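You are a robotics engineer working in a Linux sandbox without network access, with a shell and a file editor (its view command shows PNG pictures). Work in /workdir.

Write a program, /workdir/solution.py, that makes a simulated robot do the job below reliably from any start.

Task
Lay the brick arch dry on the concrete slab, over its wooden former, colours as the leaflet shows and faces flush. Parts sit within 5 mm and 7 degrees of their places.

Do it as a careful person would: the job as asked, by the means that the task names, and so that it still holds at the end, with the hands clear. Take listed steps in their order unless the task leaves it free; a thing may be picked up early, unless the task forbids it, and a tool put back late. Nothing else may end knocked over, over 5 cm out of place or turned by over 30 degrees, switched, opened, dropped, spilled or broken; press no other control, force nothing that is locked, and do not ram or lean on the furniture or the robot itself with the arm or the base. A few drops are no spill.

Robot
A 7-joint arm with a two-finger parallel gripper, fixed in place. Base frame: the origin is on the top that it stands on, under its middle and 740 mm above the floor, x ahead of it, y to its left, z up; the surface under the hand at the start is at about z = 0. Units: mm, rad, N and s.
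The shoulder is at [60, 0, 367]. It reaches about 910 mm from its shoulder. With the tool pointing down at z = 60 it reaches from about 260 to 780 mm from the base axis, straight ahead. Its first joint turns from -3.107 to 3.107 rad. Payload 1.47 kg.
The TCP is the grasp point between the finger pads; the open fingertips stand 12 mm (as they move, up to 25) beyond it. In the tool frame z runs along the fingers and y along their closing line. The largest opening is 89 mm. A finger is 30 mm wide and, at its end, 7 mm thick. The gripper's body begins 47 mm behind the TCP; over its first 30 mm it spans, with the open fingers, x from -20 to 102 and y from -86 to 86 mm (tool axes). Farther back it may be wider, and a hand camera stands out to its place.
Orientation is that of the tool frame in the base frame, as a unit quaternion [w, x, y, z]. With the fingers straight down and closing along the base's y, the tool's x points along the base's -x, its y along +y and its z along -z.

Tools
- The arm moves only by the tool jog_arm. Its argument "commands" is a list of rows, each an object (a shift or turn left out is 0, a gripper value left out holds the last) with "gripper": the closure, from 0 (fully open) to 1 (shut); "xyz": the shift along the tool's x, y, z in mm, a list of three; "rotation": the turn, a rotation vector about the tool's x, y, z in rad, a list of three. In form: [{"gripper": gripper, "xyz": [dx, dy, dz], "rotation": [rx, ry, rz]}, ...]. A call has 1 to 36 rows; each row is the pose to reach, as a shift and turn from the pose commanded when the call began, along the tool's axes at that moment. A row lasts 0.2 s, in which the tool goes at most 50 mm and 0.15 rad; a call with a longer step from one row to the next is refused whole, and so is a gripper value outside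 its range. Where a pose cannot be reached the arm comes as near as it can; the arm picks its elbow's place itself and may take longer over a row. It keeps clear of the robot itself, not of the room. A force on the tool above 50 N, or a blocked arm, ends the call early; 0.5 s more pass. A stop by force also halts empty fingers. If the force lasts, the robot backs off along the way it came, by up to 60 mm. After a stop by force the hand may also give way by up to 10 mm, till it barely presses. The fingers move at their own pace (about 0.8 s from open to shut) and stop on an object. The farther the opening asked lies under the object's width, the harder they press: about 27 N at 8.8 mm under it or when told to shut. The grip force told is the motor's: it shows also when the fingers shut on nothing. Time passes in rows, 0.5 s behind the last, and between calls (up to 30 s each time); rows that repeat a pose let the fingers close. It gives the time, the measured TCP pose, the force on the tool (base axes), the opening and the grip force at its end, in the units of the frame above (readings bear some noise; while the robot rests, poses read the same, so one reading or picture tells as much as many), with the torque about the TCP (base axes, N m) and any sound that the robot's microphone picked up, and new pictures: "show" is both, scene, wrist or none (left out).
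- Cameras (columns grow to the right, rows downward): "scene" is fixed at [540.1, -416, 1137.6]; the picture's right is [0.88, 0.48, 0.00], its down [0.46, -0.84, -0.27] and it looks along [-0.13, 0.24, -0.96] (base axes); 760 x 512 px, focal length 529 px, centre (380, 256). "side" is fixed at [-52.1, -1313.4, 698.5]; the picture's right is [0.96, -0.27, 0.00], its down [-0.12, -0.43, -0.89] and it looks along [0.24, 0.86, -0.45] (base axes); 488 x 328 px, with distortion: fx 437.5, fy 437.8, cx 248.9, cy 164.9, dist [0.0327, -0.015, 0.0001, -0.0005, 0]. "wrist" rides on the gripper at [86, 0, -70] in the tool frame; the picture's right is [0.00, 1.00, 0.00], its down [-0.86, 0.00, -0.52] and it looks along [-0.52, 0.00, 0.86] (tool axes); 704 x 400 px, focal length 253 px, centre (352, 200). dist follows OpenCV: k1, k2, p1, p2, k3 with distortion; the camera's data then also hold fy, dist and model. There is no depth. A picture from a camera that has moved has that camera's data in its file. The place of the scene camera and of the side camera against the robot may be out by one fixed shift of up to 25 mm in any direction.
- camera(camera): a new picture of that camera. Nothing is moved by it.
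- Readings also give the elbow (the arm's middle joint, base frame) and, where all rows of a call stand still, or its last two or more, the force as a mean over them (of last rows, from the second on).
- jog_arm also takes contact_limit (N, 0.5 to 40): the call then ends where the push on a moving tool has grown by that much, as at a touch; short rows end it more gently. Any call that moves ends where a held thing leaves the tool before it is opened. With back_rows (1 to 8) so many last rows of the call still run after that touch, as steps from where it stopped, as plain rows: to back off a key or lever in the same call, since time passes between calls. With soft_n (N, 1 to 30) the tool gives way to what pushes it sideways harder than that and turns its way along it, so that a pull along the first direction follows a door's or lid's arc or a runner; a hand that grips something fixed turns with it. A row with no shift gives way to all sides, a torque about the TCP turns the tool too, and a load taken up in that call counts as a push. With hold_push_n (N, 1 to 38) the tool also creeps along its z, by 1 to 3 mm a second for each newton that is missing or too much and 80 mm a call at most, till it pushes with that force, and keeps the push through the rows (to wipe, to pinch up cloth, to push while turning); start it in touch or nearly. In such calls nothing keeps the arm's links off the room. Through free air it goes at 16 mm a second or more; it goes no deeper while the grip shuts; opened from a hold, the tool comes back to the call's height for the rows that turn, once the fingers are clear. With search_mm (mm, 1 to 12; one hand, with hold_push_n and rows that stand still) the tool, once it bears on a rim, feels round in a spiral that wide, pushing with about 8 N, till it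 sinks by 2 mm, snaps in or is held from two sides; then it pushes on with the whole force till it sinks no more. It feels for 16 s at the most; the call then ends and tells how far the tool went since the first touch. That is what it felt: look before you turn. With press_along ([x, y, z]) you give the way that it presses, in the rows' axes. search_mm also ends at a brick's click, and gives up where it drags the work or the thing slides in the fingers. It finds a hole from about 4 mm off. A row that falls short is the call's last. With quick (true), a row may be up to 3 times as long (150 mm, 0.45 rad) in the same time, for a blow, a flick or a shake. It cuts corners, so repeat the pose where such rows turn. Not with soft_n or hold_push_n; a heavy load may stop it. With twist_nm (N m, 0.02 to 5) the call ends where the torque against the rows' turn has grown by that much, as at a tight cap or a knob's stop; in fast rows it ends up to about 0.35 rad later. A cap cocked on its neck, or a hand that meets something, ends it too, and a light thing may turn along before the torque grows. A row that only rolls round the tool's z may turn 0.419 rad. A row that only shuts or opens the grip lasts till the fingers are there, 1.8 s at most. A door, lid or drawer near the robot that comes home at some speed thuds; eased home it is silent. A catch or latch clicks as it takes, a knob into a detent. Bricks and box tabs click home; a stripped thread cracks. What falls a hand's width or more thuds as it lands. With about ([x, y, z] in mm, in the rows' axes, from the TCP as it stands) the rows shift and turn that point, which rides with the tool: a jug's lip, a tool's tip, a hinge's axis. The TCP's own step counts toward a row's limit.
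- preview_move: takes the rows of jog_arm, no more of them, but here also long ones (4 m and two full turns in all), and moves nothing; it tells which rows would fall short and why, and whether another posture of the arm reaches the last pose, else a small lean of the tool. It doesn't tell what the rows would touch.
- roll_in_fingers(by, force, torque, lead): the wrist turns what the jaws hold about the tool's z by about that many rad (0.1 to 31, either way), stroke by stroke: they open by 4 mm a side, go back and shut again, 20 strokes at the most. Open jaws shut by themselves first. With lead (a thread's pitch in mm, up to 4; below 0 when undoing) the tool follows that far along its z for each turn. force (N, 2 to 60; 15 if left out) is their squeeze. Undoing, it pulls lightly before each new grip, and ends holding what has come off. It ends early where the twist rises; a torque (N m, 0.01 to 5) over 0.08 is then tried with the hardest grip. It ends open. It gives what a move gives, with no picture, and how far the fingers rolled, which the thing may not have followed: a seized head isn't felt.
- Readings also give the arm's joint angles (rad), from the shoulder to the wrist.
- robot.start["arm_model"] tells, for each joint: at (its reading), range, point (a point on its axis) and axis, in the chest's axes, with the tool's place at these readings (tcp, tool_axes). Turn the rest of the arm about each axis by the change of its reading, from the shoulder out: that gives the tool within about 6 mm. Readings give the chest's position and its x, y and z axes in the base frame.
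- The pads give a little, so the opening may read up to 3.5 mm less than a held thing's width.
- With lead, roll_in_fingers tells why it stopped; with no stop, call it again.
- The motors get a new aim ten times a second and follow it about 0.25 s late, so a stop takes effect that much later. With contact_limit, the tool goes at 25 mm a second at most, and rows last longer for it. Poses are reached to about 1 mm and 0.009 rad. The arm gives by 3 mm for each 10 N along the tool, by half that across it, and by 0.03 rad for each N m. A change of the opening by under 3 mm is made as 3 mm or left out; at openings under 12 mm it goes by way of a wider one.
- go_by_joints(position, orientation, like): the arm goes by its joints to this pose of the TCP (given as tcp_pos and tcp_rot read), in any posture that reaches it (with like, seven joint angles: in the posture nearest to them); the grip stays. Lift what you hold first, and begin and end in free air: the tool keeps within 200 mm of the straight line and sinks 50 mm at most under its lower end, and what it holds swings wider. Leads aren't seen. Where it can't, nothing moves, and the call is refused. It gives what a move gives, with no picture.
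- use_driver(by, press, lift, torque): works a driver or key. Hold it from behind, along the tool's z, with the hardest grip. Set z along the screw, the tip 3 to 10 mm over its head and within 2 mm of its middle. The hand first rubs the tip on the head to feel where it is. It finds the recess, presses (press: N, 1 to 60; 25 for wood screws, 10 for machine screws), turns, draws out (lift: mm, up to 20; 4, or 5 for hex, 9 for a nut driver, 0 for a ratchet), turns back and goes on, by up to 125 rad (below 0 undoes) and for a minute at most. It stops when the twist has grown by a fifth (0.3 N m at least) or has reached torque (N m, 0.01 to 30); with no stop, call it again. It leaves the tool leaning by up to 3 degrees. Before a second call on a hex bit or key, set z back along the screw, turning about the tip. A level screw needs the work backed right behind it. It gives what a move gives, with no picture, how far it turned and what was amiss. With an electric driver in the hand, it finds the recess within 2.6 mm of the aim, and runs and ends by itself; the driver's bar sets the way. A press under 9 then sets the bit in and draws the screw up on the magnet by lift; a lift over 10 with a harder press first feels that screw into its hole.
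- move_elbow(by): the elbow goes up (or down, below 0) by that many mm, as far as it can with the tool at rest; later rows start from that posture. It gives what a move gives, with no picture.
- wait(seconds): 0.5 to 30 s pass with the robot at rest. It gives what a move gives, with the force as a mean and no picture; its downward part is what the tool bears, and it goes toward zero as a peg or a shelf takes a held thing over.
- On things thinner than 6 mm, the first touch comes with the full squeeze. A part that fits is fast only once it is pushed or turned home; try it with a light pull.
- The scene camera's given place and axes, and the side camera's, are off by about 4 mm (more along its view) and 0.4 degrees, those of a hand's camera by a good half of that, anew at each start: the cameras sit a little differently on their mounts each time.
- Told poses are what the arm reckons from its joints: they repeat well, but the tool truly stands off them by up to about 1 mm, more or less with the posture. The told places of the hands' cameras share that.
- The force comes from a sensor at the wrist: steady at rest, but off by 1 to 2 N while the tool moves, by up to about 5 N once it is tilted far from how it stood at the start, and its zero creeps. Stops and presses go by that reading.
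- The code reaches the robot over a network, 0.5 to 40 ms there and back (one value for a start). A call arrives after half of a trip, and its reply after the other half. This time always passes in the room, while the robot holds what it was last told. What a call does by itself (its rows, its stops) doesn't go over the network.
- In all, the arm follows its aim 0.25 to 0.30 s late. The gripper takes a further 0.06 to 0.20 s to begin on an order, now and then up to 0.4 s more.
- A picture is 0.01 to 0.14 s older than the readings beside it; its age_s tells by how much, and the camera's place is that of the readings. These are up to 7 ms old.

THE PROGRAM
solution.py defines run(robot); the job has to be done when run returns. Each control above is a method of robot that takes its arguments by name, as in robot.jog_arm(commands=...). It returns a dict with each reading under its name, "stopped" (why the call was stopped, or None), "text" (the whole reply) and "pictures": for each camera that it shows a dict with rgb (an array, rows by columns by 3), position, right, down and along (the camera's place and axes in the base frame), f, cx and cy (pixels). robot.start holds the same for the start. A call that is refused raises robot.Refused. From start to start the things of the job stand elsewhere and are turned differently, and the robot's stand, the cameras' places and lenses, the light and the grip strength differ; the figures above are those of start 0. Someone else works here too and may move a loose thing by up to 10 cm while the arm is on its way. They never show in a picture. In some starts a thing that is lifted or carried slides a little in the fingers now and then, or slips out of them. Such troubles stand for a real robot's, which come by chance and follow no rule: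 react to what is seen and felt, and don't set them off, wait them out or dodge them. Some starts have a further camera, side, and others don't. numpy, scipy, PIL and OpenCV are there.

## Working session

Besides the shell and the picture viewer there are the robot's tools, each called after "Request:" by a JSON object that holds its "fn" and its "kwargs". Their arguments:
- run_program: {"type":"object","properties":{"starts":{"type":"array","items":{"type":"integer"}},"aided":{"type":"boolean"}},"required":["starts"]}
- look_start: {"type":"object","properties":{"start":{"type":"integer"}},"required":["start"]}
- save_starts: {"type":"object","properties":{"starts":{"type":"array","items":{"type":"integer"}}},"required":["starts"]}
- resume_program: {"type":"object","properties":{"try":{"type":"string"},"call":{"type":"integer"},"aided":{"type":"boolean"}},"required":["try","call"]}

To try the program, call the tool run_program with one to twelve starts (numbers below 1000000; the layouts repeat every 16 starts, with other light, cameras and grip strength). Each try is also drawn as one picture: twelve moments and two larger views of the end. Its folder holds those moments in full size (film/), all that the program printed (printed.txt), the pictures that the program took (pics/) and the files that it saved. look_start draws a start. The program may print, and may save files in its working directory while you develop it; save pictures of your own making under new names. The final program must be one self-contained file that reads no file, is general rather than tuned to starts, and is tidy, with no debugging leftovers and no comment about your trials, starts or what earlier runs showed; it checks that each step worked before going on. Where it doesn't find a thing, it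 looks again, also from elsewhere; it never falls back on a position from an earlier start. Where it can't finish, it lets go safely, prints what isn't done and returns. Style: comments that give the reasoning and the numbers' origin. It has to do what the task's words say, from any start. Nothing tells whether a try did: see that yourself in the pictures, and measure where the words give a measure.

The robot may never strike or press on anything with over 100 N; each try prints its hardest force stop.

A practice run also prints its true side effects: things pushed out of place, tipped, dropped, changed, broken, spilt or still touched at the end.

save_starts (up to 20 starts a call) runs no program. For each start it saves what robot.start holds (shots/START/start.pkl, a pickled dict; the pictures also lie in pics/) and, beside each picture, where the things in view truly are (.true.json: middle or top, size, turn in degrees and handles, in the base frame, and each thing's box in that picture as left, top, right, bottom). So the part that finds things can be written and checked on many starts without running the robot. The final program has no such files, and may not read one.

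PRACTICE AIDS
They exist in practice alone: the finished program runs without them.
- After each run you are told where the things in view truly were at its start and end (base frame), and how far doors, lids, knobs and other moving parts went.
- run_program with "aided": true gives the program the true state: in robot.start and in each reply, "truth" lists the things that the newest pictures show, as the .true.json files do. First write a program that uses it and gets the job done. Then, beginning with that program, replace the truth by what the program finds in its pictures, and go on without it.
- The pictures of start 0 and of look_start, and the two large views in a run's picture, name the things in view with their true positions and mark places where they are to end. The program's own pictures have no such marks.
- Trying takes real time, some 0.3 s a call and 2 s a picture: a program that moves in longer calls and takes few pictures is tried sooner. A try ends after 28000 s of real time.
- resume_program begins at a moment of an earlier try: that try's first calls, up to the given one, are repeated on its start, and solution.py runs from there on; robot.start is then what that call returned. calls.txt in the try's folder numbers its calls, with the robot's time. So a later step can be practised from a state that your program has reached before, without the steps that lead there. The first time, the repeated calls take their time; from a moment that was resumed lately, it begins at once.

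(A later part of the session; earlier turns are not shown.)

Request:
{"fn": "run_program", "kwargs": {"starts": [1108,1109,1110,1111,1112,1113,1114,1115,1116,1117,1118,1119]}}

```text
start 1108: the program ran to its end; ended at 693 s after 475 calls; force stops 0; side effects: none; picture: runs/026_start1108/film.png
truly, at the start (base frame, mm): wooden former middle [211.0, -198.0, 50.0], turned 43.0 degrees; red straight brick middle [575.0, -74.0, 15.0], turned 51.0 degrees; red straight brick middle [430.0, -204.0, 15.0], turned 103.0 degrees; beige straight brick middle [312.0, 64.0, 15.0], turned 45.0 degrees; beige straight brick middle [697.0, -11.0, 15.0], turned 131.0 degrees; red straight brick middle [196.0, -366.0, 15.0], turned -148.0 degrees; red straight brick middle [758.0, 70.0, 15.0], turned -2.0 degrees; beige wedge brick middle [304.0, -231.0, 20.0], turned 57.0 degrees; beige wedge brick middle [587.0, 222.0, 20.0], turned 50.0 degrees; red wedge brick middle [143.0, -305.0, 20.0], turned 48.0 degrees; red wedge brick middle [688.0, 334.0, 20.0], turned 60.0 degrees; beige wedge brick middle [260.0, -446.0, 33.0], turned 172.0 degrees; beige wedge brick middle [695.0, 150.0, 33.0], turned 12.0 degrees; red wedge brick middle [529.0, 306.0, 33.0], turned -148.0 degrees; red wedge brick middle [318.0, 177.0, 33.0], turned 176.0 degrees; grey keystone middle [696.0, 468.0, 42.0], turned -47.0 degrees
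truly, at the end (base frame, mm): wooden former middle [436.0, 4.0, 109.0], turned -135.0 degrees; red straight brick middle [521.0, 90.0, 97.0], turned -135.0 degrees; red straight brick middle [351.0, -82.0, 37.0], turned 45.0 degrees; beige straight brick middle [349.0, -83.0, 67.0], turned -135.0 degrees; beige straight brick middle [521.0, 90.0, 67.0], turned -135.0 degrees; red straight brick middle [350.0, -82.0, 97.0], turned -135.0 degrees; red straight brick middle [521.0, 89.0, 37.0], turned -135.0 degrees; beige wedge brick middle [518.0, 86.0, 132.0], turned -135.0 degrees; beige wedge brick middle [353.0, -79.0, 132.0], turned -135.0 degrees; red wedge brick middle [508.0, 76.0, 171.0], turned -135.0 degrees; red wedge brick middle [363.0, -70.0, 171.0], turned -135.0 degrees; beige wedge brick middle [382.0, -51.0, 202.0], turned -135.0 degrees; beige wedge brick middle [490.0, 57.0, 202.0], turned -135.0 degrees; red wedge brick middle [407.0, -25.0, 223.0], turned -135.0 degrees; red wedge brick middle [465.0, 33.0, 223.0], turned -135.0 degrees; grey keystone middle [436.0, 3.0, 239.0], turned -135.0 degrees
The arch is laid.

start 1109: the program ran to its end; ended at 776 s after 538 calls; force stops 0; side effects: none; picture: runs/026_start1109/film.png
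truly, at the start (base frame, mm): wooden former middle [67.0, -205.0, 87.0], turned 38.0 degrees; red straight brick middle [703.0, -6.0, 15.0], turned 172.0 degrees; red straight brick middle [370.0, -282.0, 15.0], turned 53.0 degrees; beige straight brick middle [509.0, -174.0, 15.0], turned -111.0 degrees; beige straight brick middle [593.0, -97.0, 15.0], turned 159.0 degrees; red straight brick middle [278.0, -383.0, 15.0], turned 179.0 degrees; red straight brick middle [351.0, 104.0, 15.0], turned 83.0 degrees; beige wedge brick middle [195.0, -249.0, 20.0], turned 37.0 degrees; beige wedge brick middle [521.0, 124.0, 20.0], turned 15.0 degrees; red wedge brick middle [77.0, -346.0, 20.0], turned 80.0 degrees; red wedge brick middle [608.0, 243.0, 20.0], turned 72.0 degrees; beige wedge brick middle [196.0, -465.0, 33.0], turned 109.0 degrees; beige wedge brick middle [802.0, 172.0, 33.0], turned 89.0 degrees; red wedge brick middle [762.0, 320.0, 33.0], turned 113.0 degrees; red wedge brick middle [682.0, 106.0, 33.0], turned -48.0 degrees; grey keystone middle [566.0, 18.0, 42.0], turned 151.0 degrees
truly, at the end (base frame, mm): wooden former middle [364.0, -67.0, 109.0], turned 45.0 degrees; red straight brick middle [450.0, 20.0, 97.0], turned -135.0 degrees; red straight brick middle [277.0, -153.0, 37.0], turned 45.0 degrees; beige straight brick middle [278.0, -153.0, 67.0], turned 45.0 degrees; beige straight brick middle [450.0, 20.0, 67.0], turned -135.0 degrees; red straight brick middle [278.0, -153.0, 97.0], turned 45.0 degrees; red straight brick middle [450.0, 19.0, 37.0], turned 45.0 degrees; beige wedge brick middle [281.0, -149.0, 132.0], turned 45.0 degrees; beige wedge brick middle [310.0, -121.0, 202.0], turned -135.0 degrees; red wedge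 brick middle [292.0, -140.0, 170.0], turned 45.0 degrees; red wedge brick middle [436.0, 6.0, 170.0], turned 45.0 degrees; beige wedge brick middle [447.0, 16.0, 132.0], turned -135.0 degrees; beige wedge brick middle [417.0, -12.0, 202.0], turned -135.0 degrees; red wedge brick middle [393.0, -37.0, 222.0], turned -135.0 degrees; red wedge brick middle [335.0, -95.0, 223.0], turned -135.0 degrees; grey keystone middle [364.0, -66.0, 239.0], turned 45.0 degrees
The grey keystone is no longer where it was on the table.
The red straight brick has slipped out of the fingers.
The arch is laid.

start 1110: the program ran to its end; ended at 625 s after 448 calls; force stops 0; side effects: none; picture: runs/026_start1110/film.png
truly, at the start (base frame, mm): wooden former middle [151.0, -215.0, 87.0], turned 73.0 degrees; red straight brick middle [450.0, 85.0, 15.0], turned -147.0 degrees; red straight brick middle [416.0, 173.0, 15.0], turned -12.0 degrees; beige straight brick middle [421.0, -10.0, 15.0], turned -169.0 degrees; beige straight brick middle [487.0, 276.0, 15.0], turned 98.0 degrees; red straight brick middle [424.0, -169.0, 15.0], turned 104.0 degrees; red straight brick middle [327.0, 589.0, 15.0], turned -74.0 degrees; beige wedge brick middle [285.0, -134.0, 20.0], turned 84.0 degrees; beige wedge brick middle [300.0, 378.0, 20.0], turned 53.0 degrees; red wedge brick middle [316.0, -242.0, 20.0], turned 71.0 degrees; red wedge brick middle [299.0, 487.0, 20.0], turned 97.0 degrees; beige wedge brick middle [463.0, -291.0, 33.0], turned 132.0 degrees; beige wedge brick middle [449.0, 382.0, 33.0], turned -76.0 degrees; red wedge brick middle [458.0, 523.0, 33.0], turned 5.0 degrees; red wedge brick middle [211.0, 484.0, 33.0], turned -69.0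 degrees; grey keystone middle [172.0, 632.0, 42.0], turned -32.0 degrees
truly, at the end (base frame, mm): wooden former middle [305.0, 110.0, 109.0], turned 90.0 degrees; red straight brick middle [305.0, -11.0, 37.0], turned 90.0 degrees; red straight brick middle [305.0, 232.0, 37.0], turned 90.0 degrees; beige straight brick middle [305.0, -11.0, 67.0], turned -90.0 degrees; beige straight brick middle [305.0, 232.0, 67.0], turned -90.0 degrees; red straight brick middle [306.0, -11.0, 97.0], turned -90.0 degrees; red straight brick middle [305.0, 233.0, 97.0], turned -90.0 degrees; beige wedge brick middle [306.0, -6.0, 132.0], turned 90.0 degrees; beige wedge brick middle [305.0, 228.0, 132.0], turned 90.0 degrees; red wedge brick middle [306.0, 213.0, 170.0], turned -90.0 degrees; red wedge brick middle [306.0, 69.0, 223.0], turned -90.0 degrees; beige wedge brick middle [305.0, 34.0, 202.0], turned -90.0 degrees; beige wedge brick middle [305.0, 187.0, 202.0], turned 90.0 degrees; red wedge brick middle [306.0, 152.0, 222.0], turned -90.0 degrees; red wedge brick middle [306.0, 8.0, 171.0], turned -90.0 degrees; grey keystone middle [306.0, 112.0, 239.0], turned 90.0 degrees
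The arch is laid.

start 1111: the program ran to its end; ended at 1159 s after 819 calls; force stops 0; side effects: none; picture: runs/026_start1111/film.png
truly, at the start (base frame, mm): wooden former middle [194.0, -248.0, 87.0], turned -73.0 degrees; red straight brick middle [204.0, 213.0, 15.0], turned -166.0 degrees; red straight brick middle [103.0, 252.0, 15.0], turned -167.0 degrees; beige straight brick middle [436.0, 147.0, 15.0], turned -103.0 degrees; beige straight brick middle [423.0, 616.0, 15.0], turned 26.0 degrees; red straight brick middle [477.0, -47.0, 15.0], turned 173.0 degrees; red straight brick middle [205.0, 458.0, 15.0], turned -69.0 degrees; beige wedge brick middle [257.0, -60.0, 20.0], turned 106.0 degrees; beige wedge brick middle [435.0, 388.0, 20.0], turned 69.0 degrees; red wedge brick middle [416.0, -200.0, 20.0], turned 94.0 degrees; red wedge brick middle [331.0, 578.0, 20.0], turned 91.0 degrees; beige wedge brick middle [384.0, -76.0, 33.0], turned 106.0 degrees; beige wedge brick middle [354.0, 411.0, 33.0], turned -98.0 degrees; red wedge brick middle [404.0, 490.0, 33.0], turned 86.0 degrees; red wedge brick middle [494.0, 498.0, 33.0], turned -111.0 degrees; grey keystone middle [396.0, 713.0, 42.0], turned 2.0 degrees
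truly, at the end (base frame, mm): wooden former middle [305.0, 210.0, 109.0], turned 90.0 degrees; red straight brick middle [305.0, 332.0, 97.0], turned -90.0 degrees; red straight brick middle [306.0, 89.0, 97.0], turned -90.0 degrees; beige straight brick middle [305.0, 332.0, 67.0], turned -90.0 degrees; beige straight brick middle [305.0, 89.0, 67.0], turned 90.0 degrees; red straight brick middle [306.0, 89.0, 37.0], turned 90.0 degrees; red straight brick middle [306.0, 331.0, 37.0], turned -90.0 degrees; beige wedge brick middle [305.0, 328.0, 132.0], turned -90.0 degrees; beige wedge brick middle [305.0, 134.0, 202.0], turned -90.0 degrees; red wedge brick middle [305.0, 107.0, 170.0], turned 90.0 degrees; red wedge brick middle [306.0, 313.0, 170.0], turned 90.0 degrees; beige wedge brick middle [306.0, 93.0, 132.0], turned -91.0 degrees; beige wedge brick middle [306.0, 287.0, 202.0], turned -90.0 degrees; red wedge brick middle [305.0, 251.0, 223.0], turned 90.0 degrees; red wedge brick middle [305.0, 169.0, 222.0], turned 90.0 degrees; grey keystone middle [306.0, 209.0, 239.0], turned -90.0 degrees
A grasp has come to nothing.
The beige straight brick is no longer where it was on the table.
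The red wedge brick has slipped out of the fingers.
The grey keystone is taken off the slab.
The red wedge brick is taken off the slab.
The beige wedge brick is taken off the slab.
The beige wedge brick has slipped out of the fingers.
The arch is laid.

start 1112: the program ran to its end; ended at 758 s after 525 calls; force stops 0; side effects: none; picture: runs/026_start1112/film.png
truly, at the start (base frame, mm): wooden former middle [216.0, -206.0, 87.0], turned -92.0 degrees; red straight brick middle [471.0, 183.0, 15.0], turned 99.0 degrees; red straight brick middle [453.0, 332.0, 15.0], turned 78.0 degrees; beige straight brick middle [420.0, 34.0, 15.0], turned 173.0 degrees; beige straight brick middle [506.0, 685.0, 15.0], turned 96.0 degrees; red straight brick middle [452.0, -105.0, 15.0], turned 129.0 degrees; red straight brick middle [210.0, 472.0, 15.0], turned 21.0 degrees; beige wedge brick middle [206.0, 33.0, 20.0], turned 84.0 degrees; beige wedge brick middle [349.0, 489.0, 20.0], turned 54.0 degrees; red wedge brick middle [322.0, -122.0, 20.0], turned 102.0 degrees; red wedge brick middle [373.0, 608.0, 20.0], turned 92.0 degrees; beige wedge brick middle [392.0, 114.0, 33.0], turned 21.0 degrees; beige wedge brick middle [454.0, 502.0, 33.0], turned -123.0 degrees; red wedge brick middle [154.0, 265.0, 33.0], turned 78.0 degrees; red wedge brick middle [412.0, 726.0, 33.0], turned -172.0 degrees; grey keystone middle [213.0, 615.0, 42.0], turned 98.0 degrees
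truly, at the end (base frame, mm): wooden former middle [305.0, 211.0, 109.0], turned -90.0 degrees; red straight brick middle [305.0, 88.0, 37.0], turned -90.0 degrees; red straight brick middle [305.0, 332.0, 37.0], turned -90.0 degrees; beige straight brick middle [305.0, 331.0, 67.0], turned -90.0 degrees; beige straight brick middle [305.0, 88.0, 67.0], turned 90.0 degrees; red straight brick middle [305.0, 88.0, 97.0], turned -90.0 degrees; red straight brick middle [306.0, 332.0, 97.0], turned 90.0 degrees; beige wedge brick middle [304.0, 92.0, 132.0], turned 90.0 degrees; beige wedge brick middle [305.0, 328.0, 132.0], turned 90.0 degrees; red wedge brick middle [304.0, 108.0, 170.0], turned 90.0 degrees; red wedge brick middle [305.0, 313.0, 171.0], turned 90.0 degrees; beige wedge brick middle [304.0, 287.0, 202.0], turned -90.0 degrees; beige wedge brick middle [305.0, 134.0, 201.0], turned 90.0 degrees; red wedge brick middle [304.0, 252.0, 222.0], turned -90.0 degrees; red wedge brick middle [305.0, 169.0, 222.0], turned 90.0 degrees; grey keystone middle [305.0, 211.0, 239.0], turned -90.0 degrees
The arch is laid.

start 1113: the program ran to its end; ended at 633 s after 468 calls; force stops 1, the hardest at 50 N; side effects: none; picture: runs/026_start1113/film.png
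truly, at the start (base frame, mm): wooden former middle [110.0, -314.0, 87.0], turned 90.0 degrees; red straight brick middle [437.0, 66.0, 15.0], turned -85.0 degrees; red straight brick middle [441.0, 183.0, 15.0], turned -20.0 degrees; beige straight brick middle [442.0, -33.0, 15.0], turned -21.0 degrees; beige straight brick middle [382.0, 435.0, 15.0], turned 54.0 degrees; red straight brick middle [425.0, -164.0, 15.0], turned 128.0 degrees; red straight brick middle [475.0, 426.0, 15.0], turned 3.0 degrees; beige wedge brick middle [340.0, -138.0, 20.0], turned 89.0 degrees; beige wedge brick middle [392.0, 319.0, 20.0], turned 60.0 degrees; red wedge brick middle [210.0, -308.0, 20.0], turned 94.0 degrees; red wedge brick middle [368.0, 541.0, 20.0], turned 97.0 degrees; beige wedge brick middle [517.0, -163.0, 33.0], turned -77.0 degrees; beige wedge brick middle [449.0, 628.0, 33.0], turned -73.0 degrees; red wedge brick middle [229.0, 553.0, 33.0], turned -130.0 degrees; red wedge brick middle [189.0, 353.0, 33.0], turned -36.0 degrees; grey keystone middle [246.0, 458.0, 42.0], turned 151.0 degrees
truly, at the end (base frame, mm): wooden former middle [305.0, 111.0, 109.0], turned -90.0 degrees; red straight brick middle [305.0, -10.0, 37.0], turned 90.0 degrees; red straight brick middle [305.0, 232.0, 37.0], turned 90.0 degrees; beige straight brick middle [305.0, -12.0, 67.0], turned -90.0 degrees; beige straight brick middle [305.0, 231.0, 67.0], turned 90.0 degrees; red straight brick middle [306.0, -12.0, 97.0], turned -90.0 degrees; red straight brick middle [305.0, 232.0, 97.0], turned 90.0 degrees; beige wedge brick middle [306.0, -8.0, 132.0], turned 90.0 degrees; beige wedge brick middle [305.0, 228.0, 132.0], turned 90.0 degrees; red wedge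 brick middle [306.0, 7.0, 170.0], turned 90.0 degrees; red wedge brick middle [306.0, 213.0, 170.0], turned 90.0 degrees; beige wedge brick middle [305.0, 187.0, 202.0], turned 90.0 degrees; beige wedge brick middle [305.0, 34.0, 201.0], turned 90.0 degrees; red wedge brick middle [305.0, 69.0, 222.0], turned -90.0 degrees; red wedge brick middle [305.0, 151.0, 223.0], turned 90.0 degrees; grey keystone middle [305.0, 110.0, 239.0], turned 90.0 degrees
A grasp has come to nothing.
The red straight brick is no longer where it was on the table.
The arch is laid.

start 1114: the program ran to its end; ended at 744 s after 519 calls; force stops 0; side effects: none; picture: runs/026_start1114/film.png
truly, at the start (base frame, mm): wooden former middle [84.0, -223.0, 87.0], turned 38.0 degrees; red straight brick middle [395.0, -181.0, 15.0], turned 108.0 degrees; red straight brick middle [357.0, 86.0, 15.0], turned 131.0 degrees; beige straight brick middle [541.0, -123.0, 15.0], turned 127.0 degrees; beige straight brick middle [350.0, -328.0, 15.0], turned 174.0 degrees; red straight brick middle [199.0, -397.0, 15.0], turned 168.0 degrees; red straight brick middle [668.0, -35.0, 15.0], turned -16.0 degrees; beige wedge brick middle [219.0, -279.0, 20.0], turned 32.0 degrees; beige wedge brick middle [489.0, 197.0, 20.0], turned 61.0 degrees; red wedge brick middle [113.0, -351.0, 20.0], turned 65.0 degrees; red wedge brick middle [722.0, 147.0, 20.0], turned 30.0 degrees; beige wedge brick middle [156.0, -505.0, 33.0], turned 162.0 degrees; beige wedge brick middle [794.0, 96.0, 33.0], turned -171.0 degrees; red wedge brick middle [554.0, 99.0, 33.0], turned -158.0 degrees; red wedge brick middle [567.0, 288.0, 33.0], turned 68.0 degrees; grey keystone middle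 [710.0, 257.0, 42.0], turned -53.0 degrees
truly, at the end (base frame, mm): wooden former middle [364.0, -67.0, 109.0], turned 45.0 degrees; red straight brick middle [451.0, 19.0, 37.0], turned -135.0 degrees; red straight brick middle [450.0, 19.0, 97.0], turned 45.0 degrees; beige straight brick middle [450.0, 18.0, 67.0], turned -136.0 degrees; beige straight brick middle [279.0, -153.0, 67.0], turned -135.0 degrees; red straight brick middle [277.0, -154.0, 37.0], turned 45.0 degrees; red straight brick middle [279.0, -153.0, 97.0], turned -135.0 degrees; beige wedge brick middle [281.0, -151.0, 132.0], turned 45.0 degrees; beige wedge brick middle [448.0, 16.0, 132.0], turned 45.0 degrees; red wedge brick middle [437.0, 5.0, 170.0], turned -135.0 degrees; red wedge brick middle [335.0, -96.0, 222.0], turned -135.0 degrees; beige wedge brick middle [310.0, -122.0, 202.0], turned -135.0 degrees; beige wedge brick middle [418.0, -13.0, 201.0], turned -135.0 degrees; red wedge brick middle [292.0, -140.0, 170.0], turned -135.0 degrees; red wedge brick middle [394.0, -38.0, 222.0], turned -135.0 degrees; grey keystone middle [365.0, -67.0, 239.0], turned -135.0 degrees
A grasp has come to nothing.
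The red straight brick is no longer where it was on the table.
The red straight brick has slipped out of the fingers.
The arch is laid.

start 1115: the program ran to its end; ended at 678 s after 479 calls; force stops 0; side effects: none; picture: runs/026_start1115/film.png
truly, at the start (base frame, mm): wooden former middle [222.0, -183.0, 87.0], turned -81.0 degrees; red straight brick middle [513.0, 408.0, 15.0], turned 77.0 degrees; red straight brick middle [443.0, 237.0, 15.0], turned 169.0 degrees; beige straight brick middle [494.0, -197.0, 15.0], turned -64.0 degrees; beige straight brick middle [401.0, 366.0, 15.0], turned 179.0 degrees; red straight brick middle [399.0, -67.0, 15.0], turned 15.0 degrees; red straight brick middle [486.0, 535.0, 15.0], turned -135.0 degrees; beige wedge brick middle [308.0, -66.0, 20.0], turned 82.0 degrees; beige wedge brick middle [380.0, 494.0, 20.0], turned 75.0 degrees; red wedge brick middle [351.0, -167.0, 20.0], turned 68.0 degrees; red wedge brick middle [323.0, 630.0, 20.0], turned 56.0 degrees; beige wedge brick middle [518.0, -32.0, 33.0], turned 13.0 degrees; beige wedge brick middle [249.0, 464.0, 33.0], turned 70.0 degrees; red wedge brick middle [150.0, 485.0, 33.0], turned 57.0 degrees; red wedge brick middle [205.0, 687.0, 33.0], turned -68.0 degrees; grey keystone middle [153.0, 269.0, 42.0], turned 128.0 degrees
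truly, at the end (base frame, mm): wooden former middle [305.0, 210.0, 109.0], turned 90.0 degrees; red straight brick middle [305.0, 332.0, 97.0], turned -90.0 degrees; red straight brick middle [305.0, 331.0, 37.0], turned -90.0 degrees; beige straight brick middle [305.0, 89.0, 67.0], turned -90.0 degrees; beige straight brick middle [305.0, 332.0, 67.0], turned 90.0 degrees; red straight brick middle [305.0, 89.0, 97.0], turned 90.0 degrees; red straight brick middle [305.0, 89.0, 37.0], turned -90.0 degrees; beige wedge brick middle [304.0, 93.0, 132.0], turned 90.0 degrees; beige wedge brick middle [305.0, 328.0, 132.0], turned 90.0 degrees; red wedge brick middle [305.0, 107.0, 170.0], turned 90.0 degrees; red wedge brick middle [305.0, 313.0, 170.0], turned 90.0 degrees; beige wedge brick middle [305.0, 133.0, 202.0], turned 90.0 degrees; beige wedge brick middle [305.0, 287.0, 202.0], turned -90.0 degrees; red wedge brick middle [305.0, 251.0, 222.0], turned -90.0 degrees; red wedge brick middle [305.0, 169.0, 222.0], turned 90.0 degrees; grey keystone middle [305.0, 209.0, 239.0], turned -90.0 degrees
A grasp has come to nothing.
The red straight brick is no longer where it was on the table.
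The arch is laid.

start 1116: the program ran to its end; ended at 646 s after 476 calls; force stops 0; side effects: none; picture: runs/026_start1116/film.png
truly, at the start (base frame, mm): wooden former middle [163.0, -233.0, 87.0], turned -75.0 degrees; red straight brick middle [485.0, 44.0, 15.0], turned 78.0 degrees; red straight brick middle [469.0, 186.0, 15.0], turned -139.0 degrees; beige straight brick middle [487.0, -88.0, 15.0], turned -95.0 degrees; beige straight brick middle [439.0, 391.0, 15.0], turned 115.0 degrees; red straight brick middle [432.0, -337.0, 15.0], turned -98.0 degrees; red straight brick middle [491.0, 572.0, 15.0], turned -82.0 degrees; beige wedge brick middle [361.0, -177.0, 20.0], turned 101.0 degrees; beige wedge brick middle [268.0, 338.0, 20.0], turned 87.0 degrees; red wedge brick middle [282.0, -288.0, 20.0], turned 63.0 degrees; red wedge brick middle [354.0, 496.0, 20.0], turned 91.0 degrees; beige wedge brick middle [486.0, -195.0, 33.0], turned 40.0 degrees; beige wedge brick middle [331.0, 650.0, 33.0], turned 30.0 degrees; red wedge brick middle [172.0, 512.0, 33.0], turned -166.0 degrees; red wedge brick middle [202.0, 651.0, 33.0], turned -123.0 degrees; grey keystone middle [186.0, 379.0, 42.0], turned -27.0 degrees
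truly, at the end (base frame, mm): wooden former middle [306.0, 111.0, 109.0], turned 90.0 degrees; red straight brick middle [306.0, -12.0, 37.0], turned 91.0 degrees; red straight brick middle [306.0, 232.0, 37.0], turned -90.0 degrees; beige straight brick middle [306.0, -11.0, 67.0], turned 90.0 degrees; beige straight brick middle [305.0, 232.0, 67.0], turned -90.0 degrees; red straight brick middle [305.0, -11.0, 97.0], turned -90.0 degrees; red straight brick middle [305.0, 232.0, 97.0], turned 90.0 degrees; beige wedge brick middle [306.0, -8.0, 132.0], turned 90.0 degrees; beige wedge brick middle [305.0, 187.0, 202.0], turned 90.0 degrees; red wedge brick middle [306.0, 8.0, 170.0], turned 90.0 degrees; red wedge brick middle [306.0, 213.0, 170.0], turned 90.0 degrees; beige wedge brick middle [307.0, 34.0, 201.0], turned -90.0 degrees; beige wedge brick middle [305.0, 228.0, 132.0], turned 90.0 degrees; red wedge brick middle [306.0, 71.0, 223.0], turned -90.0 degrees; red wedge brick middle [306.0, 152.0, 222.0], turned -90.0 degrees; grey keystone middle [306.0, 111.0, 239.0], turned 90.0 degrees
The arch is laid.

start 1117: the program ran to its end; ended at 944 s after 695 calls; force stops 1, the hardest at 57 N; side effects: arch wedge2a on the floor; picture: runs/026_start1117/film.png
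truly, at the start (base frame, mm): wooden former middle [390.0, -156.0, 87.0], turned -139.0 degrees; red straight brick middle [514.0, -156.0, 15.0], turned 127.0 degrees; red straight brick middle [412.0, 162.0, 15.0], turned 94.0 degrees; beige straight brick middle [448.0, -244.0, 15.0], turned 176.0 degrees; beige straight brick middle [613.0, -31.0, 15.0], turned 88.0 degrees; red straight brick middle [101.0, -417.0, 15.0], turned 127.0 degrees; red straight brick middle [762.0, 407.0, 15.0], turned -73.0 degrees; beige wedge brick middle [210.0, -113.0, 20.0], turned 69.0 degrees; beige wedge brick middle [641.0, 95.0, 20.0], turned 66.0 degrees; red wedge brick middle [146.0, -263.0, 20.0], turned 61.0 degrees; red wedge brick middle [705.0, 331.0, 20.0], turned 43.0 degrees; beige wedge brick middle [307.0, -340.0, 33.0], turned 79.0 degrees; beige wedge brick middle [503.0, 210.0, 33.0], turned 89.0 degrees; red wedge brick middle [533.0, 310.0, 33.0], turned 118.0 degrees; red wedge brick middle [670.0, 212.0, 33.0], turned -80.0 degrees; grey keystone middle [775.0, 199.0, 42.0], turned -136.0 degrees
truly, at the end (base frame, mm): wooden former middle [435.0, 4.0, 109.0], turned -135.0 degrees; red straight brick middle [349.0, -82.0, 37.0], turned 45.0 degrees; red straight brick middle [350.0, -80.0, 97.0], turned 45.0 degrees; beige straight brick middle [349.0, -82.0, 67.0], turned 45.0 degrees; beige straight brick middle [520.0, 90.0, 67.0], turned 45.0 degrees; red straight brick middle [521.0, 90.0, 37.0], turned -135.0 degrees; red straight brick middle [521.0, 90.0, 97.0], turned -135.0 degrees; beige wedge brick middle [517.0, 86.0, 132.0], turned -135.0 degrees; beige wedge brick middle [352.0, -79.0, 132.0], turned -135.0 degrees; red wedge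 brick middle [363.0, -69.0, 170.0], turned 45.0 degrees; red wedge brick middle [508.0, 77.0, 171.0], turned 45.0 degrees; beige wedge brick middle [995.0, -339.0, -720.0], turned -149.0 degrees; beige wedge brick middle [382.0, -51.0, 202.0], turned 45.0 degrees; red wedge brick middle [533.0, 310.0, 33.0], turned 118.0 degrees; red wedge brick middle [670.0, 212.0, 33.0], turned -80.0 degrees; grey keystone middle [775.0, 199.0, 42.0], turned -136.0 degrees
The red straight brick has slipped out of the fingers.
The beige straight brick has slipped out of the fingers.
The red wedge brick has slipped out of the fingers.
The beige wedge brick has slipped out of the fingers.
Stopped: a beige wedge brick is nowhere to be seen.
Not laid: beige wedge brick, red wedge brick, red wedge brick, grey keystone

start 1118: the program ran to its end; ended at 726 s after 520 calls; force stops 0; side effects: none; picture: runs/026_start1118/film.png
truly, at the start (base frame, mm): wooden former middle [411.0, -91.0, 87.0], turned -89.0 degrees; red straight brick middle [491.0, 260.0, 15.0], turned 152.0 degrees; red straight brick middle [164.0, 251.0, 15.0], turned 170.0 degrees; beige straight brick middle [401.0, 96.0, 15.0], turned 98.0 degrees; beige straight brick middle [490.0, 140.0, 15.0], turned -63.0 degrees; red straight brick middle [463.0, -287.0, 15.0], turned 62.0 degrees; red straight brick middle [474.0, 370.0, 15.0], turned -19.0 degrees; beige wedge brick middle [263.0, -17.0, 20.0], turned 59.0 degrees; beige wedge brick middle [383.0, 433.0, 20.0], turned 73.0 degrees; red wedge brick middle [234.0, -209.0, 20.0], turned 58.0 degrees; red wedge brick middle [406.0, 618.0, 20.0], turned 89.0 degrees; beige wedge brick middle [500.0, -113.0, 33.0], turned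 111.0 degrees; beige wedge brick middle [476.0, 502.0, 33.0], turned 30.0 degrees; red wedge brick middle [138.0, 344.0, 33.0], turned 21.0 degrees; red wedge brick middle [276.0, 496.0, 33.0], turned 102.0 degrees; grey keystone middle [168.0, 713.0, 42.0], turned 143.0 degrees
truly, at the end (base frame, mm): wooden former middle [305.0, 210.0, 109.0], turned -90.0 degrees; red straight brick middle [305.0, 89.0, 37.0], turned 90.0 degrees; red straight brick middle [305.0, 88.0, 97.0], turned 90.0 degrees; beige straight brick middle [305.0, 88.0, 67.0], turned 90.0 degrees; beige straight brick middle [305.0, 331.0, 67.0], turned 90.0 degrees; red straight brick middle [305.0, 331.0, 97.0], turned -90.0 degrees; red straight brick middle [305.0, 329.0, 37.0], turned 90.0 degrees; beige wedge brick middle [305.0, 134.0, 202.0], turned 90.0 degrees; beige wedge brick middle [305.0, 327.0, 132.0], turned 90.0 degrees; red wedge brick middle [305.0, 107.0, 171.0], turned 90.0 degrees; red wedge brick middle [305.0, 313.0, 170.0], turned 90.0 degrees; beige wedge brick middle [305.0, 93.0, 132.0], turned 90.0 degrees; beige wedge brick middle [305.0, 286.0, 202.0], turned 90.0 degrees; red wedge brick middle [305.0, 251.0, 223.0], turned 90.0 degrees; red wedge brick middle [305.0, 169.0, 222.0], turned 90.0 degrees; grey keystone middle [305.0, 209.0, 239.0], turned 90.0 degrees
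The beige wedge brick is no longer where it was on the table.
The arch is laid.

start 1119: the program ran to its end; ended at 685 s after 470 calls; force stops 0; side effects: none; picture: runs/026_start1119/film.png
truly, at the start (base frame, mm): wooden former middle [150.0, -479.0, 87.0], turned 26.0 degrees; red straight brick middle [405.0, -174.0, 15.0], turned -78.0 degrees; red straight brick middle [528.0, -161.0, 15.0], turned -82.0 degrees; beige straight brick middle [310.0, -303.0, 15.0], turned -56.0 degrees; beige straight brick middle [611.0, -32.0, 15.0], turned -2.0 degrees; red straight brick middle [273.0, -391.0, 15.0], turned 28.0 degrees; red straight brick middle [664.0, 58.0, 15.0], turned -47.0 degrees; beige wedge brick middle [136.0, -236.0, 20.0], turned 74.0 degrees; beige wedge brick middle [571.0, 128.0, 20.0], turned 27.0 degrees; red wedge brick middle [118.0, -369.0, 20.0], turned 45.0 degrees; red wedge brick middle [714.0, 170.0, 20.0], turned 73.0 degrees; beige wedge brick middle [-57.0, -287.0, 33.0], turned -75.0 degrees; beige wedge brick middle [716.0, -14.0, 33.0], turned -41.0 degrees; red wedge brick middle [474.0, 233.0, 33.0], turned -98.0 degrees; red wedge brick middle [804.0, 145.0, 33.0], turned 47.0 degrees; grey keystone middle [616.0, 270.0, 42.0], turned 10.0 degrees
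truly, at the end (base frame, mm): wooden former middle [364.0, -68.0, 109.0], turned 45.0 degrees; red straight brick middle [277.0, -153.0, 37.0], turned -135.0 degrees; red straight brick middle [450.0, 19.0, 37.0], turned 45.0 degrees; beige straight brick middle [450.0, 19.0, 67.0], turned -135.0 degrees; beige straight brick middle [277.0, -153.0, 67.0], turned -135.0 degrees; red straight brick middle [278.0, -153.0, 97.0], turned -135.0 degrees; red straight brick middle [450.0, 19.0, 97.0], turned 45.0 degrees; beige wedge brick middle [282.0, -151.0, 132.0], turned 45.0 degrees; beige wedge brick middle [447.0, 16.0, 132.0], turned 45.0 degrees; red wedge brick middle [437.0, 5.0, 170.0], turned -135.0 degrees; red wedge brick middle [335.0, -97.0, 222.0], turned -135.0 degrees; beige wedge brick middle [310.0, -122.0, 202.0], turned -135.0 degrees; beige wedge brick middle [418.0, -14.0, 202.0], turned 45.0 degrees; red wedge brick middle [291.0, -140.0, 171.0], turned -135.0 degrees; red wedge brick middle [392.0, -39.0, 223.0], turned 45.0 degrees; grey keystone middle [363.0, -68.0, 239.0], turned -135.0 degrees
The arch is laid.
```

```bash
cd /workdir; cmp solution.py v/final_026.py && echo same; ls runs/026_start1113 runs/026_start1113/film; cat runs/026_start1113/printed.txt; grep -v "jog_arm$\|camera$\|go_by_joints$\|preview_move$" runs/026_start1113/calls.txt runs/026_start1117/calls.txt | head
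```

```text
same
runs/026_start1113:
calls.txt
film
film.png
pics
printed.txt
solution.py

runs/026_start1113/film:
00_0s.png
01_24s.png
02_49s.png
03_101s.png
04_130s.png
05_168s.png
06_211s.png
07_264s.png
08_331s.png
09_433s.png
10_537s.png
11_633s.png
A grasp has come to nothing.
The red straight brick is no longer where it was on the table.
The arch is laid.
```

View /workdir/runs/026_start1117/film.png

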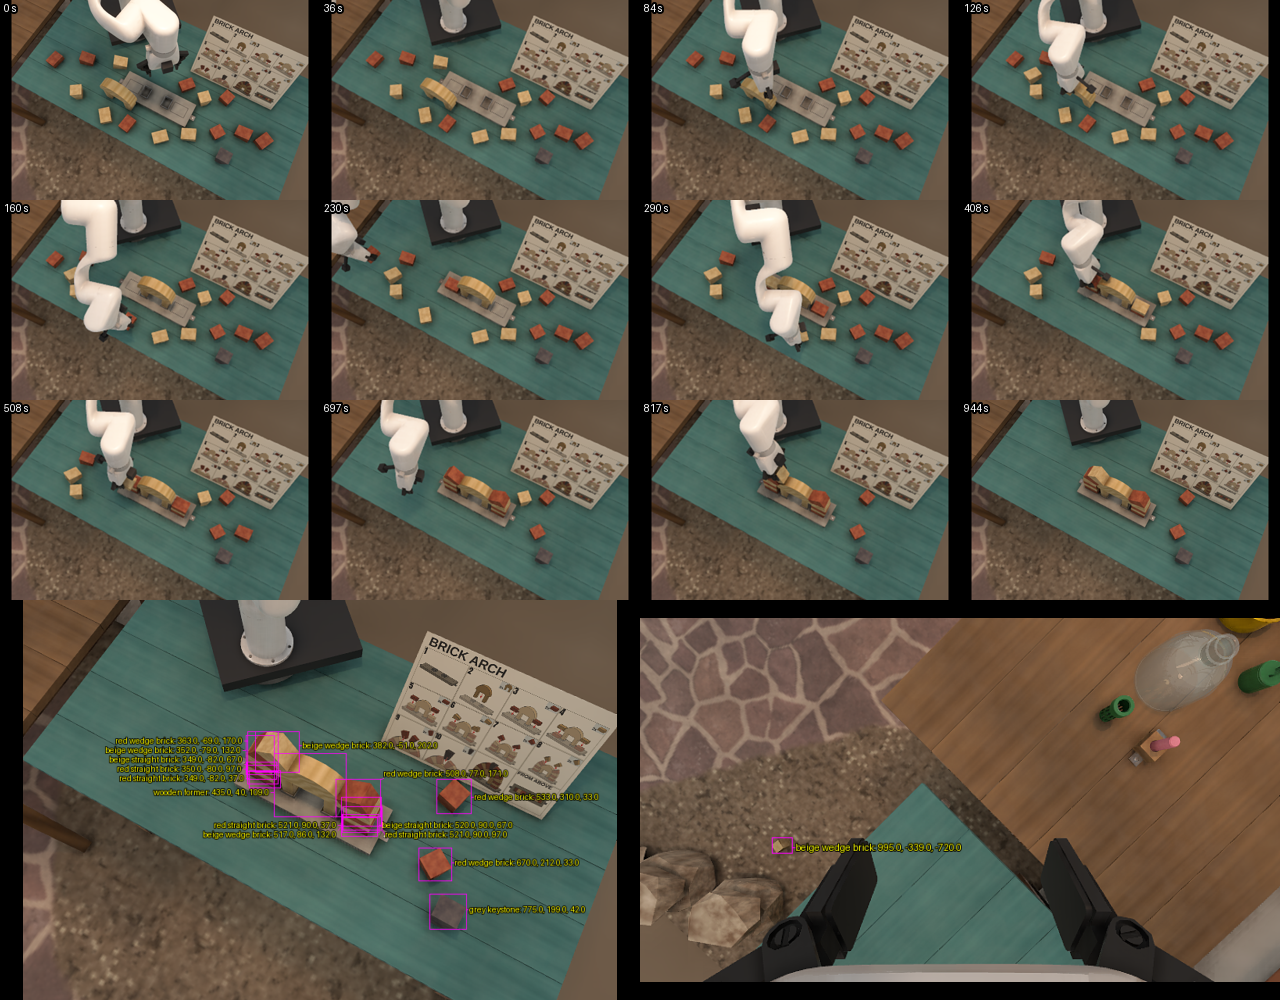

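```bash
cd /workdir && cmp solution.py v/final_026.py && echo same && wc solution.py && ls && ls -d tries/* 2>/dev/null | tail -30
```

```text
same
  2251  13873 109629 solution.py
__pycache__
build.sh
dev
pics
runs
shots
solution.py
src
start0
truth.py
v
```

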